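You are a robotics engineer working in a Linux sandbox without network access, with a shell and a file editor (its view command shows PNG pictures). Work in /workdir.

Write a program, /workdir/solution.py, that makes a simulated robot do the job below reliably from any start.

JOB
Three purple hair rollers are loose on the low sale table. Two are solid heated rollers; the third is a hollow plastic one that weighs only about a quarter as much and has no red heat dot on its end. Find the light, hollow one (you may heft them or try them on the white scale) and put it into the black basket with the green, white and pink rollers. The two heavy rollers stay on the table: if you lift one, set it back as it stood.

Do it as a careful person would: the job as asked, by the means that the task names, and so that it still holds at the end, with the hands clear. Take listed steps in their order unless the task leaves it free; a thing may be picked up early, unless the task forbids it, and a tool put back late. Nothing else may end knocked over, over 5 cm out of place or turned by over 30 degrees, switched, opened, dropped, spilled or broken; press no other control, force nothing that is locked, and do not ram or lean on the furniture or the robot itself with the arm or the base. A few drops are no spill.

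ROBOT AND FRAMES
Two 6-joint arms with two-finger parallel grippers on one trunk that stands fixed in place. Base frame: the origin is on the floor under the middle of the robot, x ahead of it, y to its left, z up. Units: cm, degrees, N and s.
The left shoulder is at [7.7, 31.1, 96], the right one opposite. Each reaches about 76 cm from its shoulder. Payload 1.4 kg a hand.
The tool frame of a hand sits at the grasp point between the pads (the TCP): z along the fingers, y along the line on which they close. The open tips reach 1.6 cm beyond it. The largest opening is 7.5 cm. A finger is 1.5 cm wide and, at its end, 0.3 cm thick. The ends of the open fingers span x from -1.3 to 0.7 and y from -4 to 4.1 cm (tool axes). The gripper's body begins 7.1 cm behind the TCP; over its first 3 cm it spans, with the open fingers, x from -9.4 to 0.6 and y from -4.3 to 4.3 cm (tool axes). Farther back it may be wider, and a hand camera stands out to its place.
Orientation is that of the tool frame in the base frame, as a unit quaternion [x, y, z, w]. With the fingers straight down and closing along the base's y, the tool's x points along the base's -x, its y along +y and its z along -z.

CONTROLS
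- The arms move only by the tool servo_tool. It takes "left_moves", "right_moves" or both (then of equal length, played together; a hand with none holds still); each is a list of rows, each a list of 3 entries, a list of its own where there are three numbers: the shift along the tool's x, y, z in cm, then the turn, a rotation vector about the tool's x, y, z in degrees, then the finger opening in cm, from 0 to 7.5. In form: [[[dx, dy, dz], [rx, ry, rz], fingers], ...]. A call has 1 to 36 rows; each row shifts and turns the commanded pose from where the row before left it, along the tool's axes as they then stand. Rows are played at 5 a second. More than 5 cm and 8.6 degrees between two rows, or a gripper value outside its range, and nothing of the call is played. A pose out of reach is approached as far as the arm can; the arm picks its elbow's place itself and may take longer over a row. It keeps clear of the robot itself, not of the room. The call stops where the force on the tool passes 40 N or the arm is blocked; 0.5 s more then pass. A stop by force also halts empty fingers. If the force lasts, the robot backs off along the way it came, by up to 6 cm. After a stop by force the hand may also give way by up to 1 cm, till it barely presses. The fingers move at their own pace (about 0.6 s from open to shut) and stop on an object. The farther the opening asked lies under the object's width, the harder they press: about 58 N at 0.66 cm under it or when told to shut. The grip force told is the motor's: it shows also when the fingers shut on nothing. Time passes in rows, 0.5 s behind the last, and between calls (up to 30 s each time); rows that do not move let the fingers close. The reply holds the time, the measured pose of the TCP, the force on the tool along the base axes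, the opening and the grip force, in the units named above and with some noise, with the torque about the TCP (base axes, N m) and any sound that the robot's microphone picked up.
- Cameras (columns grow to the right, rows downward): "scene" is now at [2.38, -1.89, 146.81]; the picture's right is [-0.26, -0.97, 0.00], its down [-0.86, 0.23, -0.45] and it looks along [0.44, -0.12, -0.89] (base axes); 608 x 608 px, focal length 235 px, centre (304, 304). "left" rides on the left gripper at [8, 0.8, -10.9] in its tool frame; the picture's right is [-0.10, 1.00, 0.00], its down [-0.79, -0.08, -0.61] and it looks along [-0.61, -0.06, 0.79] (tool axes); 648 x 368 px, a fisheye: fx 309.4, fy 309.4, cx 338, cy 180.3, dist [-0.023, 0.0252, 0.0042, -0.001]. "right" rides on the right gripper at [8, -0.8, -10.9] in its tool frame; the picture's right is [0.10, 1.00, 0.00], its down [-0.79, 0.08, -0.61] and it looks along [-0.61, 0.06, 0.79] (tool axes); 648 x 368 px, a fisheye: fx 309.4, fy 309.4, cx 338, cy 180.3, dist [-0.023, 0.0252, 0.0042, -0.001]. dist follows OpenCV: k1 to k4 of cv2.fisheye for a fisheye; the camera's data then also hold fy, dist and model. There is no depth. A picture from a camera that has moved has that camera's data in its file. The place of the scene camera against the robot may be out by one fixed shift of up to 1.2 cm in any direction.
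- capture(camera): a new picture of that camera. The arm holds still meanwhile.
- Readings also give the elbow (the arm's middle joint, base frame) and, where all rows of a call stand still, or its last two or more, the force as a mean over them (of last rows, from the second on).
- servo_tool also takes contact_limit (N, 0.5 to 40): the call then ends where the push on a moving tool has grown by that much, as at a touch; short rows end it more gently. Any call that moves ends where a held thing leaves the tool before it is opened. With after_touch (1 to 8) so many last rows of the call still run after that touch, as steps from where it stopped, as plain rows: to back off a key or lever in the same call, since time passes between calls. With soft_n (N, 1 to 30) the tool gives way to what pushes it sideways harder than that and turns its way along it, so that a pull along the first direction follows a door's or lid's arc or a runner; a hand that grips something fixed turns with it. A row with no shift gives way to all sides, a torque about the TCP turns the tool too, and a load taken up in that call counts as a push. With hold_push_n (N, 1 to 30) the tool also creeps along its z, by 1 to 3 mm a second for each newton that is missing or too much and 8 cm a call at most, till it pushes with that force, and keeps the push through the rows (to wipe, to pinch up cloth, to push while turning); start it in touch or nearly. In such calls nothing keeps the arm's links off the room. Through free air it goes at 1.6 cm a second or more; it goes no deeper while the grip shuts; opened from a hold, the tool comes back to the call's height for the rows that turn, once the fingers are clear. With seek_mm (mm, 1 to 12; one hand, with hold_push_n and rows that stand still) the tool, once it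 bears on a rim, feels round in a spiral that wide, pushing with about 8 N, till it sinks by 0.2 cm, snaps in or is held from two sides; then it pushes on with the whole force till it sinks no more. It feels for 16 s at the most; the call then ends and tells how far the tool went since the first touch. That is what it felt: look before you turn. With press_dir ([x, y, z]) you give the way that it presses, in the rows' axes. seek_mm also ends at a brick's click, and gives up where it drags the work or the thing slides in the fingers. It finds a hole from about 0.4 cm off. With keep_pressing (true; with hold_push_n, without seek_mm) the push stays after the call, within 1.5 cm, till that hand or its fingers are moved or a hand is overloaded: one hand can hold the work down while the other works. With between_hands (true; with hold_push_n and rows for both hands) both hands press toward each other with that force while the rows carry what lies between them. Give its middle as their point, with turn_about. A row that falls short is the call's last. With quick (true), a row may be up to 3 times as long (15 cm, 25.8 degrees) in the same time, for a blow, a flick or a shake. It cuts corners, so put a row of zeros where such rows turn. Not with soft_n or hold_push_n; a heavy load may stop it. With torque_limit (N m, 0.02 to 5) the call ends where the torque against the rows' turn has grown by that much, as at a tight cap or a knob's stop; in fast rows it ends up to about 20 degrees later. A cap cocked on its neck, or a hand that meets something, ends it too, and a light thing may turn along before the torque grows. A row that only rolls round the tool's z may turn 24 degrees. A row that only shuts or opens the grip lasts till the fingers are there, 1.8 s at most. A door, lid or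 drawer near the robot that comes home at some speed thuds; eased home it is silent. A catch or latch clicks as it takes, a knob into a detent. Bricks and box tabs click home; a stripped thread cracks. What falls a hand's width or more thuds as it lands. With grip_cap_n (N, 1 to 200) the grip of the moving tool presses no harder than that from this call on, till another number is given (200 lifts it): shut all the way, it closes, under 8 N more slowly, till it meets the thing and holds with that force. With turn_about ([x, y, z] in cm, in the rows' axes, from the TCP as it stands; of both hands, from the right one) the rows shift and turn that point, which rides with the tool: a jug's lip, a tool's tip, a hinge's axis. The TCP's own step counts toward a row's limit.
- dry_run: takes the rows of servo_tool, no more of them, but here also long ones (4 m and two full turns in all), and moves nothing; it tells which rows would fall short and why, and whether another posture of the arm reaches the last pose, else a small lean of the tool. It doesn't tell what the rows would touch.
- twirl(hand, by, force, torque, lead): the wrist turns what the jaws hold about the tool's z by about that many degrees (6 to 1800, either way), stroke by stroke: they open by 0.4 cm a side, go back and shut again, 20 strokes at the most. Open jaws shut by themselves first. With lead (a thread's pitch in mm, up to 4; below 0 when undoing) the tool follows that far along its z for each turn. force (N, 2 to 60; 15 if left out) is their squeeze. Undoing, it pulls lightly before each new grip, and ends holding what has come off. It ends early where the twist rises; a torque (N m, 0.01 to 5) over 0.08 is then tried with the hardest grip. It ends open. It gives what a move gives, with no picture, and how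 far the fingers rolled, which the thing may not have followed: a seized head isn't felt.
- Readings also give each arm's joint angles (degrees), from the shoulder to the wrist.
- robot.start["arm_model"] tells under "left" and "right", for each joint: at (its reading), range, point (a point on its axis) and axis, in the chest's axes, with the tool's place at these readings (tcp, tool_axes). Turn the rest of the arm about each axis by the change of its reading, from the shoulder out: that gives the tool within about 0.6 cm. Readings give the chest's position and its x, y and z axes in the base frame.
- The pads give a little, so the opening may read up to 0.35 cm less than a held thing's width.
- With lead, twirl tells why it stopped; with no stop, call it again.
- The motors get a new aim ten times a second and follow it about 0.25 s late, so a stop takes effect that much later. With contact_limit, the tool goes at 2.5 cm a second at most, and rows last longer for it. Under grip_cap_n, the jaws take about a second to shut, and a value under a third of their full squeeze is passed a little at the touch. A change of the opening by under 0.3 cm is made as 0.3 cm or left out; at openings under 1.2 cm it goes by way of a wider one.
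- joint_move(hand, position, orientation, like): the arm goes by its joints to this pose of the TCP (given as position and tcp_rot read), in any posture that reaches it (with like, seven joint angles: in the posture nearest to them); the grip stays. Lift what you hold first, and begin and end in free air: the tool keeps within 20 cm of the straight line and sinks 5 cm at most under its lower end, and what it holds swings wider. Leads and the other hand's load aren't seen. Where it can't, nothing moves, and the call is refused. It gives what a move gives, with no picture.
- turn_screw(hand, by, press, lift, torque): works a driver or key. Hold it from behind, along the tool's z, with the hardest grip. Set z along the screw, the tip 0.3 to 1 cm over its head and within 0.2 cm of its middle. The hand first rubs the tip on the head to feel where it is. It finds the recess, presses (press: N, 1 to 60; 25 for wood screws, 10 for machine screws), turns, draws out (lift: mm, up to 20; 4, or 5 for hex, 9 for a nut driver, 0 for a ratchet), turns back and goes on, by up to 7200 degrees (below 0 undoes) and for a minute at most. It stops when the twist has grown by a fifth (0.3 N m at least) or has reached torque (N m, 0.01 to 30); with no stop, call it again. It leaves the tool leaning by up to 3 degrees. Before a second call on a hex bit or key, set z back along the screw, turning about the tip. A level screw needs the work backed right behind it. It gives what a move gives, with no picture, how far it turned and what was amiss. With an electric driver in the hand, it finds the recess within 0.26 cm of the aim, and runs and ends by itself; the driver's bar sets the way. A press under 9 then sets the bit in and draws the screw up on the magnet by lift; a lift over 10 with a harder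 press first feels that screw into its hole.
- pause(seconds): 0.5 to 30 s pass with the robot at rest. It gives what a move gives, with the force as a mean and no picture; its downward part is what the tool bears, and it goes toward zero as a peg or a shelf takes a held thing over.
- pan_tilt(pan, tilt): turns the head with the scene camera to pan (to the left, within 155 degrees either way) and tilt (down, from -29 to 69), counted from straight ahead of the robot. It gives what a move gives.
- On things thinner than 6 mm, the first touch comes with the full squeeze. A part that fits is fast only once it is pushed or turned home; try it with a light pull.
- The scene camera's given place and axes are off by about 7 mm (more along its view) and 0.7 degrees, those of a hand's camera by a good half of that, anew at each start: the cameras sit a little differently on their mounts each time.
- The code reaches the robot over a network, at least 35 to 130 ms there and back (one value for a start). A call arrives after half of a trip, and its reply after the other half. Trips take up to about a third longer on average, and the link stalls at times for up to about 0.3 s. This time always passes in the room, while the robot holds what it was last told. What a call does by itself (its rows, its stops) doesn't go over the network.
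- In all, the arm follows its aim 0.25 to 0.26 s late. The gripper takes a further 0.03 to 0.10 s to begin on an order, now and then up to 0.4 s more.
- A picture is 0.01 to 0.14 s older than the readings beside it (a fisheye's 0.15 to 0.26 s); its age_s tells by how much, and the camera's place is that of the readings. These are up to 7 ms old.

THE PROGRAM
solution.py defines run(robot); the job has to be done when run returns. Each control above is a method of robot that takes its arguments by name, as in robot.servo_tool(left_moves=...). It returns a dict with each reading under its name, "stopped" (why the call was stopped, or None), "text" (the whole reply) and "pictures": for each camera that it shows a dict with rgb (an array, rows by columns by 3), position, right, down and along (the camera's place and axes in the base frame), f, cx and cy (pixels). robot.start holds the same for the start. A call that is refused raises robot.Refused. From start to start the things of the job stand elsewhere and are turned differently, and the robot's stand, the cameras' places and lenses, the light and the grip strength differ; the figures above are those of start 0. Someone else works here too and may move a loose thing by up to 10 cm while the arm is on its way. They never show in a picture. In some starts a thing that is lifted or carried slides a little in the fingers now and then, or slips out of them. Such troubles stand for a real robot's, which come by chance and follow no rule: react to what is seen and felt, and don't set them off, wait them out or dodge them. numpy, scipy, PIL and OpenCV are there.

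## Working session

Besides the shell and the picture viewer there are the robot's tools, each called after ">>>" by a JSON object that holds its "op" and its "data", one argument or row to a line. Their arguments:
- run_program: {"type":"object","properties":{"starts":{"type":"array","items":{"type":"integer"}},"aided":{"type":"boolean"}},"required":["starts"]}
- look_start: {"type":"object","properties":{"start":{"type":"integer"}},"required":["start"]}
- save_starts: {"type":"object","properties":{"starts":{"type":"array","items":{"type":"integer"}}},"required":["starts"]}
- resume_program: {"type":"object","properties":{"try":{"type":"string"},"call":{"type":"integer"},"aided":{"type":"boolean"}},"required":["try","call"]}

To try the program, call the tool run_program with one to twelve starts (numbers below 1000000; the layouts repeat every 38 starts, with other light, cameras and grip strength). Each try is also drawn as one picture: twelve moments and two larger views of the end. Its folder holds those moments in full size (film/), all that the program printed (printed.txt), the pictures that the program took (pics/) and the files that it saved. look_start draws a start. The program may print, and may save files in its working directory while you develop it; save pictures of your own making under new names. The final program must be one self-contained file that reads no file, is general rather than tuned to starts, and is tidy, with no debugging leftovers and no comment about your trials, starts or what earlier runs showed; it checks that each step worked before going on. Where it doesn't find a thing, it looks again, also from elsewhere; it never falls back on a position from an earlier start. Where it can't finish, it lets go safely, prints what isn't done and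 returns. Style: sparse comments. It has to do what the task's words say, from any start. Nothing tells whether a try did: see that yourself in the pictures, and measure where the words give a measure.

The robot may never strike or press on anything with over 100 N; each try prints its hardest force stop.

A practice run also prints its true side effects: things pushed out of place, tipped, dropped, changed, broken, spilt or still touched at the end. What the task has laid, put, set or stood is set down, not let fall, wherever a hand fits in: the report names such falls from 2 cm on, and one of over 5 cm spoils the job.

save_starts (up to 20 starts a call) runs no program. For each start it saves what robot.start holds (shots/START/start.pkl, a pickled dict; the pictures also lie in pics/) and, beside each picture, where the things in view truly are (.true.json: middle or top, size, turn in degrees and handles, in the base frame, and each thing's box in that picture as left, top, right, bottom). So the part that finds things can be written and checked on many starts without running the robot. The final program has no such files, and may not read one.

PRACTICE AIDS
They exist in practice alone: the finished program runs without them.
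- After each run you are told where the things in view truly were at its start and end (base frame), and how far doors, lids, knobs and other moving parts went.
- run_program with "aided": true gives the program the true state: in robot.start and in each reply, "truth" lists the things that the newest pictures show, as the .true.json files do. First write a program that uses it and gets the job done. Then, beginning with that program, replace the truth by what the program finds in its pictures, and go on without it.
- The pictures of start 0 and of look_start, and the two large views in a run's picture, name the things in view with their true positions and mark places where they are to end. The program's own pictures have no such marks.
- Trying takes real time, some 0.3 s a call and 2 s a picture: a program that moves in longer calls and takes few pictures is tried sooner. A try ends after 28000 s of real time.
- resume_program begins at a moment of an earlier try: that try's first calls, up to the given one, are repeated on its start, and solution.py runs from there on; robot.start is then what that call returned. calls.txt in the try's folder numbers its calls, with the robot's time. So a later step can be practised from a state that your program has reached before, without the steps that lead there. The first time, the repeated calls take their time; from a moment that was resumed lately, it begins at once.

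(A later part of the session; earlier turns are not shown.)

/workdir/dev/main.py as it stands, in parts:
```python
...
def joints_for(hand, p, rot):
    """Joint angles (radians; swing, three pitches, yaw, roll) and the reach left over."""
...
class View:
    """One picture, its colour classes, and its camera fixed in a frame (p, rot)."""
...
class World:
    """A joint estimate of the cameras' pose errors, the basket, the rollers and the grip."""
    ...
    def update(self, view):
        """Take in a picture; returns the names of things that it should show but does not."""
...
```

View /workdir/pics/sheet.png

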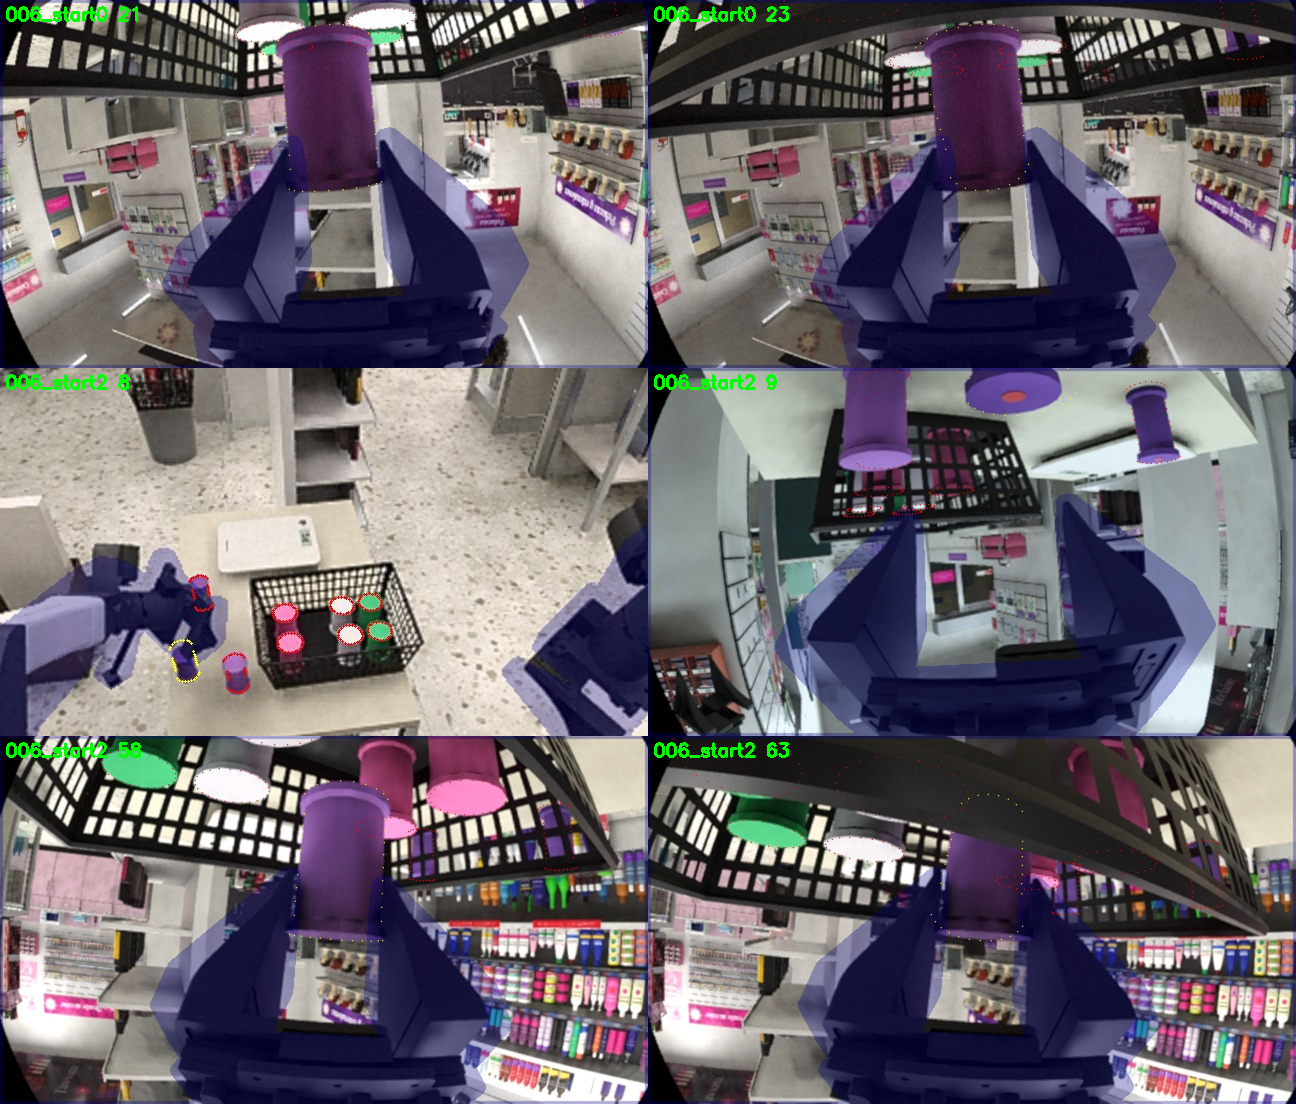

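```bash
cd /workdir/dev; cat > rows3.py <<'E'
import sys,glob,pickle,numpy as np, main as M
from scipy.spatial.transform import Rotation as R
np.set_printoptions(suppress=True,precision=2,linewidth=200,sign=' ',floatmode='fixed')
J=lambda h,p,Q:np.degrees(M.joints_for(h,p,Q)[0])
for run in sorted(glob.glob('/workdir/runs/'+sys.argv[1])):
    rec=pickle.load(open(run+'/rec.pkl','rb'))
    st=rec[0][2]
    cmd={h:(np.array(st[h+'_position']),R.from_quat(st[h+'_tcp_rot']).as_matrix()) for h in('left','right')}
    D={h:[[[],[]] for _ in range(6)] for h in cmd}
    for n,(name,kw,r) in enumerate(rec):
        if name!='servo_tool': continue
        h='left' if 'left_moves' in kw else 'right'
        p,Q=cmd[h]; qs=[J(h,p,Q)]
        for s,t,o in kw[h+'_moves']:
            p=p+Q@s; Q=Q@R.from_rotvec(t,degrees=True).as_matrix(); qs.append(J(h,p,Q))
        cmd[h]=p,Q
        if r['stopped'] or 'out of reach' in r['text']: break
        m=J(h,np.array(r[h+'_position']),R.from_quat(r[h+'_tcp_rot']).as_matrix())
        e=m-qs[-1]; qs=np.array(qs)
        if abs(e).max()>3: break
        if len(qs)<6: continue
        for j in range(6):
            d=np.diff(qs[-6:-1,j])
            if (d>0).all() and d.sum()>1.5: D[h][j][0].append(e[j])
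            if (d<0).all() and d.sum()<-1.5: D[h][j][1].append(e[j])
    f=lambda a:'%5.2f/%.2f'%(np.mean(a),np.std(a)) if a else '    -     '
    for h in D: print(run[-8:],h[0],' | '.join(f(a)+' '+f(b) for a,b in D[h]))
E
python rows3.py '00[56]_*'; grep -v "^> \|^< route" ../runs/006_start23/log.txt | sed 's/gf [0-9.]* //; s/basket off.*//' | cut -c1-200 | head -n 90
```

```text
5_start3 l  0.01/0.00  0.10/0.00 | -0.87/0.19  1.00/0.17 | -0.18/0.47  0.77/0.05 | -0.36/0.08  0.74/0.17 | -0.19/0.12  0.34/0.06 | -0.38/0.20  0.36/0.10
5_start3 r -0.06/0.00  0.31/0.13 | -0.87/0.34  0.61/0.45 | -0.69/0.61  0.44/0.56 | -0.10/0.30  0.61/0.00 | -0.40/0.00  0.16/0.00 |  0.05/0.00  0.31/0.21
6_start0 l     -       0.12/0.00 | -1.05/0.73  0.93/0.00 | -0.21/0.00  0.35/0.39 |     -      -0.44/1.37 | -0.25/0.00     -      |  0.14/0.00  0.41/0.00
6_start0 r     -       0.29/0.00 | -0.38/0.00     -      |     -       0.53/0.00 |     -          -      | -0.55/0.00     -      |     -       0.54/0.00
_start17 l -0.34/0.00 -0.07/0.00 | -0.55/0.21  1.30/0.19 | -1.29/0.00  0.47/0.27 | -0.40/0.09  0.30/0.27 |     -          -      | -0.34/0.21  0.21/0.00
_start17 r -0.19/0.00  0.38/0.00 | -1.00/0.38  0.95/0.00 | -0.51/0.62  0.83/0.42 | -0.42/0.25 -0.49/0.89 | -0.54/0.00  0.51/0.01 | -0.20/0.00  0.57/0.00
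6_start2 l -0.14/0.04  0.19/0.00 | -1.09/0.25  0.54/0.47 | -0.04/0.29  1.12/0.37 | -0.56/0.10  0.03/0.29 | -0.15/0.00  0.57/0.15 | -0.39/0.02  0.32/0.06
6_start2 r -0.30/0.00  0.11/0.00 | -0.92/0.21  0.46/0.34 |  0.74/0.00  0.80/0.45 | -0.89/0.07  0.42/0.00 | -0.37/0.00  0.43/0.00 | -0.50/0.00  0.20/0.00
_start23 l -0.20/0.00     -      | -0.98/0.03  0.18/0.00 | -0.15/0.00  1.00/0.16 | -0.69/0.00 -0.32/0.00 | -0.64/0.00  0.52/0.00 | -0.44/0.00  0.32/0.00
_start23 r     -       0.14/0.00 |     -       0.30/0.00 | -0.33/0.00     -      |     -          -      | -0.54/0.00     -      |     -       0.38/0.00
_start28 l -0.06/0.00     -      |     -       0.48/0.00 | -0.38/0.00     -      |     -          -      |     -       0.20/0.00 | -0.08/0.00     -     
_start28 r -0.18/0.04  0.20/0.13 | -0.50/0.18  1.35/0.37 | -0.73/0.50  0.28/0.39 | -0.23/0.16  0.31/0.18 | -0.38/0.11  0.42/0.00 | -0.23/0.04  0.34/0.21
_start37 l     -       0.40/0.19 | -0.24/0.00     -      |     -          -      |     -          -      |     -       0.12/0.00 | -0.08/0.17     -     
_start37 r -0.07/0.01 -0.03/0.09 | -0.80/0.30  0.44/0.15 |  0.22/0.61  0.73/0.40 | -0.61/0.32  0.12/0.33 | -0.48/0.00  0.32/0.11 | -0.19/0.26  0.10/0.27
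6_start4 l     -       0.33/0.00 |     -          -      |     -          -      |     -       0.37/0.00 |     -          -      | -0.09/0.00     -     
6_start4 r -0.23/0.00  0.19/0.00 | -0.91/0.24  0.62/0.00 |  1.04/0.00  0.85/0.65 | -0.61/0.59 -0.48/0.00 | -0.50/0.00  0.56/0.00 | -0.71/0.00  0.26/0.07
6_start9 l -0.33/0.00  0.01/0.00 | -0.69/0.11  0.86/0.32 | -0.23/0.27  0.23/0.28 |  0.10/0.07  0.26/0.40 | -0.26/0.04  0.33/0.00 | -0.32/0.17  0.26/0.08
6_start9 r     -       0.00/0.00 |     -       0.38/0.00 | -0.11/0.00     -      |     -          -      | -0.38/0.00     -      |     -      -0.02/0.00
#1 t=3.2 left 12 rows -> [31.91, 31.2, 100.19] op 7.49 F [2.8, -0.4, 0.7] 
#2 t=6.2 right 12 rows -> [31.88, -30.8, 100.22] op 7.49 F [3.0, 1.1, 0.8] 
#3 see scene 0.1s err [ 0.14 -0.26  0.1  -0.28 -0.22  0.25] lost  hollow [73.7   5.79 73.2 ] off [-1.4  -0.51  0.  ] tilt 0 
#4 see left 0.3s err [ 0.28 -0.12 -0.05 -1.33  2.69  2.29] lost  hollow [74.28  5.63 73.2 ] off [-0.82 -0.67  0.  ] tilt 0 
#5 see right 0.3s err [ 0.25  0.06 -0.1  -0.62  0.6   2.67] lost  hollow [74.51  5.95 73.2 ] off [-0.59 -0.35  0.  ] tilt 0 
< plan 5.0s left cost 3.79 grip [ 1.85  0.    0.99 62.    0.  ] at [74.51  5.95 75.3 ] heading -17 op 7.5 spot [54.01 -1.16  0.  ]
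#6 t=14.2 left 2 rows -> [31.91, 31.2, 100.19] op 7.49 F [2.8, -0.2, 1.4] 
#7 t=20.0 left 26 rows -> [68.41, 7.72, 81.81] op 7.49 F [-4.9, 2.3, 1.9] 
#8 see scene 0.2s err [ 0.31 -0.8   0.5  -0.24 -0.4   0.28] lost  hollow [74.37  5.97 73.2 ] off [-0.73 -0.33  0.  ] tilt 0 
#9 see left 0.3s err [ 0.76 -0.45 -0.13 -2.64  1.46  1.97] lost  hollow [74.58  5.97 73.2 ] off [-0.52 -0.33  0.  ] tilt 0 
#10 t=23.6 left 10 rows -> [72.74, 6.95, 79.13] op 7.49 F [-8.1, 2.0, 1.6] 
#11 t=24.6 left 2 rows -> [72.66, 6.74, 79.09] op 7.49 F [4.7, -1.1, -0.9] 
#12 t=25.6 left 2 rows -> [72.53, 6.83, 78.92] op 7.49 F [11.6, -3.7, -2.4] 
#13 see left 0.2s err [ 1.05 -0.61 -0.35 -2.89  1.35  1.38] lost  hollow [74.6   6.19 73.2 ] off [-0.5  -0.11  0.  ] tilt 0 
#14 t=28.3 left 8 rows -> [74.94, 6.85, 75.55] op 7.49 F [2.1, -1.1, 0.4] 
#15 t=29.5 left 3 rows -> [75.21, 6.88, 77.17] op 7.49 F [-1.4, 0.0, 0.6] 
#16 t=30.7 left 3 rows -> [74.95, 6.59, 75.84] op 7.49 F [-3.2, 1.1, 2.6] 
#17 t=31.8 left 2 rows -> [74.67, 7.03, 74.91] op 7.49 F [-6.4, 1.8, 2.4] 
#18 see left 0.2s err [ 0.88 -0.4  -0.1  -2.94  1.48  1.41] lost  hollow [74.57  6.15 73.2 ] off [-0.53 -0.15  0.  ] tilt 0 
#19 t=33.6 left 4 rows -> [75.38, 6.46, 77.24] op 7.49 F [-0.4, 0.6, -2.9] 
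#20 t=35.1 left 4 rows -> [74.55, 6.29, 75.48] op 7.49 F [-6.8, 2.0, 3.2] 
#21 t=36.3 left 3 rows -> [75.47, 6.85, 76.67] op 7.49 F [-0.1, 0.7, -0.2] 
#22 t=37.5 left 3 rows -> [74.39, 6.25, 74.53] op 7.49 F [1.6, -0.3, -0.9] 
#23 see left 0.2s err [ 0.84 -0.2  -0.18 -2.98  1.42  1.35] lost  hollow [74.53  6.   73.2 ] off [-0.57 -0.3   0.  ] tilt 0 
#24 t=38.9 left 2 rows -> [74.39, 6.25, 74.54] op 7.49 F [2.2, -0.5, -1.7] 
#25 t=46.0 left 32 rows -> [32.88, 31.01, 100.62] op 7.49 F [-0.6, -1.6, -1.8] 
#26 see scene 0.1s err [ 0.41 -0.9   0.54 -0.24 -0.52  0.27] lost {'heated2'} hollow [74.55  6.05 73.2 ] off [-0.55 -0.25  0.  ] tilt 0 
#26 see scene 0.2s err [ 0.46 -1.02  0.44 -0.33 -0.56  0.31] lost  hollow [74.53  6.06 73.2 ] off [-0.57 -0.24  0.  ] tilt 0 
< plan 4.8s left cost 4.12 grip [ 2.45  0.    1.14 65.    0.  ] at [74.53  6.06 75.9 ] heading -15 op 7.5 spot [54.01 -1.16  0.  ]
#27 t=53.2 left 2 rows -> [32.88, 31.01, 100.62] op 7.49 F [0.4, -1.1, -1.6] 
#28 t=59.0 left 26 rows -> [68.98, 7.77, 83.38] op 7.49 F [-6.0, 3.2, 1.5] 
#29 see scene 0.2s err [ 0.5  -1.08  0.43 -0.38 -0.59  0.34] lost  hollow [74.51  6.06 73.2 ] off [-0.59 -0.24  0.  ] tilt 0 
#30 see left 0.2s err [ 0.88 -0.38 -0.29 -2.51  1.26  1.49] lost  hollow [74.52  6.04 73.2 ] off [-0.58 -0.26  0.  ] tilt 0 
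#31 t=62.6 left 10 rows -> [72.63, 6.96, 79.72] op 7.49 F [-8.4, 3.9, 1.7] 
#32 see left 0.2s err [ 0.93 -0.38 -0.41 -2.34  1.3   1.4 ] lost  hollow [85.41  1.86 73.2 ] off [10.31 -4.44  0.  ] tilt 0 
#33 t=64.0 left 2 rows -> [72.63, 6.95, 79.73] op 7.49 F [-7.9, 2.8, 1.6] 
#34 t=70.3 left 28 rows -> [32.93, 30.65, 99.81] op 7.49 F [0.1, -1.5, -1.2] 
#35 see scene 0.2s err [ 0.49 -1.14  0.36 -0.44 -0.62  0.33] lost  hollow [74.46  6.13 73.2 ] off [-0.64 -0.17  0.  ] tilt 0 
< plan 4.5s left cost 4.20 grip [ 2.45  0.    1.14 65.    0.  ] at [74.46  6.13 75.9 ] heading -15 op 7.5 spot [54.01 -1.16  0.  ]
#36 t=76.3 left 2 rows -> [32.94, 30.65, 99.81] op 7.49 F [0.9, -0.6, -1.5] 
#37 t=81.9 left 25 rows -> [69.03, 8.14, 83.17] op 7.49 F [-8.9, 4.4, 2.1] 
#38 see scene 0.2s err [ 0.51 -1.19  0.34 -0.47 -0.64  0.35] lost  hollow [74.45  6.14 73.2 ] off [-0.65 -0.16  0.  ] tilt 0 
#39 see left 0.2s err [ 0.97 -0.36 -0.41 -2.58  1.23  1.5 ] lost  hollow [74.43  6.12 73.2 ] off [-0.67 -0.18  0.  ] tilt 0 
#40 t=85.4 left 10 rows -> [72.72, 6.89, 79.73] op 7.49 F [-8.0, 4.0, 1.8] 
#41 see left 0.2s err [ 0.97 -0.31 -0.46 -2.45  1.3   1.36] lost  hollow [84.4   1.99 73.2 ] off [ 9.3  -4.31  0.  ] tilt 0 
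#42 t=86.9 left 2 rows -> [72.72, 6.89, 79.73] op 7.49 F [-7.7, 3.1, 3.0] 
#43 t=93.1 left 28 rows -> [32.76, 30.32, 99.89] op 7.49 F [-1.7, -0.5, -3.1] 
#44 see scene 0.2s err [ 0.55 -1.25  0.29 -0.5  -0.71  0.33] lost  hollow [74.45  6.22 73.2 ] off [-0.65 -0.08  0.  ] tilt 0 
< plan 4.3s left cost 4.81 grip [ 2.5   0.    1.01 68.    0.  ] at [74.45  6.22 75.9 ] heading -14 op 7.5 spot [54.01 -1.16  0.  ]
#45 t=98.8 left 2 rows -> [32.76, 30.32, 99.89] op 7.49 F [0.5, -0.5, -2.1] 
#46 t=104.5 left 25 rows -> [68.87, 8.05, 83.1] op 7.49 F [-5.1, 3.1, 1.6] 
#47 see scene 0.2s err [ 0.57 -1.28  0.28 -0.53 -0.72  0.35] lost  hollow [74.45  6.22 73.2 ] off [-0.65 -0.08  0.  ] tilt 0 
#48 see left 0.2s err [ 0.94 -0.34 -0.4  -2.72  1.26  1.45] lost  hollow [74.45  6.11 73.2 ] off [-0.65 -0.19  0.  ] tilt 0 
#49 t=108.0 left 10 rows -> [72.64, 6.99, 79.95] op 7.49 F [-7.6, 2.5, 2.8] 
#50 t=109.0 left 2 rows -> [72.42, 6.73, 79.42] op 7.49 F [1.8, -0.8, 1.8] 
#51 t=110.1 left 2 rows -> [72.42, 7.04, 79.31] op 7.49 F [-2.3, -0.7, -2.0] 
#52 t=111.1 left 2 rows -> [72.59, 6.86, 79.74] op 7.49 F [0.0, 0.7, -1.5] 
#53 see left 0.2s err [ 1.04 -0.49 -0.38 -2.93  1.26  1.51] lost  hollow [74.29  6.26 73.2 ] off [-0.81 -0.04  0.  ] tilt 0 
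#54 t=113.8 left 8 rows -> [75.32, 6.63, 77.1] op 7.49 F [-14.6, 5.0, 5.4] 
#55 t=114.8 left 2 rows -> [74.91, 6.57, 76.25] op 7.49 F [0.2, -0.6, 0.1] 
#56 t=115.8 left 2 rows -> [75.26, 6.63, 77.08] op 7.49 F [-12.5, 3.6, 3.7] 
#57 t=116.9 left 2 rows -> [74.99, 6.36, 76.35] op 7.49 F [-8.0, 3.3, 3.6] 
#58 see left 0.2s err [ 0.96 -0.49 -0.51 -2.89  1.29  1.46] lost  hollow [74.49  6.2  73.2 ] off [-0.61 -0.1   0.  ] tilt 0 
#59 t=118.3 left 2 rows -> [75.64, 6.66, 77.27] op 7.49 F [-10.2, 3.1, 3.3] 
#60 t=119.5 left 3 rows -> [75.57, 6.21, 76.59] op 7.49 F [8.0, -3.3, -2.1] 
#61 t=120.5 left 2 rows -> [75.25, 6.77, 75.7] op 7.49 F [7.1, -2.9, -2.6] 
#62 t=121.8 left 3 rows -> [75.33, 6.3, 76.67] op 7.49 F [5.6, -1.5, -3.0] 
#63 see left 0.2s err [ 1.16 -0.43 -0.48 -2.87  1.28  1.45] lost  hollow [74.51  6.13 73.2 ] off [-0.59 -0.17  0.  ] tilt 0 
#64 t=125.4 left 2 rows -> [75.33, 6.3, 76.93] op 4.29 F [9.9, -2.9, 1.4] 
#65 t=127.0 left 5 rows -> [75.37, 6.27, 79.12] op 4.29 F [7.6, -2.8, -3.9] 
#66 see left 0.2s err [ 1.18 -0.44 -0.5  -2.85  1.35  1.44] lost  grip [ 2.57 -0.19  1.18 68.41  0.04] hollow [74.54  5.83 75.37] off [-0.56 -0.17 -0.03] tilt 1 
< put_pose 0.2s (array([54.01, -1.16,  0.  ]), np.float64(-35.01776115842952), 0.0, np.float64(0.6228512698686378))
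#67 t=131.7 left 17 rows -> [55.04, -1.0, 79.42] op 4.29 F [3.5, -1.6, -3.3] 
#68 see scene 0.1s err [ 0.63 -1.28  0.32 -0.51 -0.76  0.33] lost {'heated2'} grip [ 2.57 -0.19  1.18 68.41  0.04] hollow [54.17 -1.15 75.66] off [-1.03 -0.15 -0.24] tilt 2 
```

```bash
cd /workdir/dev; cat > replay.py <<'E'
import glob,pickle,numpy as np,copy,main as M
np.set_printoptions(suppress=True,precision=2,linewidth=200)
_c={}
def load(run):
    if run not in _c:
        _c.clear(); _c[run]=pickle.load(open(f'/workdir/runs/{run}/rec.pkl','rb')),pickle.load(open(f'/workdir/runs/{run}/snap.pkl','rb'))
    return _c[run]
def get(run,n):
    rec,snap=load(run)
    d,cam,frame,clear=snap[n]
    w=M.World(); w.__dict__.update(copy.deepcopy(d))
    v=M.View(cam,rec[n][2]['pictures'][cam],frame)
    v.clear=np.unpackbits(clear)[:v.clear.size].reshape(v.clear.shape).astype(np.float32)
    return w,v
E
cat > t12.py <<'E'
from replay import *
import cv2
ims=[]
for run,n in (('006_start23',32),('006_start23',68),('006_start0',23),('006_start4',31),('006_start9',43),('006_start17',61)):
    w,v=get(run,n)
    im=(np.clip(v.rgb[...,::-1],0,1)*255).astype(np.uint8)
    m=np.zeros_like(im)
    for k,c in (('bright',(70,70,70)),('purple',(255,0,128)),('green',(0,255,0)),('pink',(150,150,255)),('white',(255,255,255))): m[v.masks[k]>0]=c
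    if v.camera=='scene': im,m=[cv2.resize(a[200:384,150:474],(648,368)) for a in (im,m)]
    ims.append(np.hstack([im,m]))
cv2.imwrite('/workdir/pics/a.png',cv2.resize(np.vstack(ims),None,fx=0.8,fy=0.8,interpolation=cv2.INTER_AREA))
E
python t12.py
```

```text
(no output)
```

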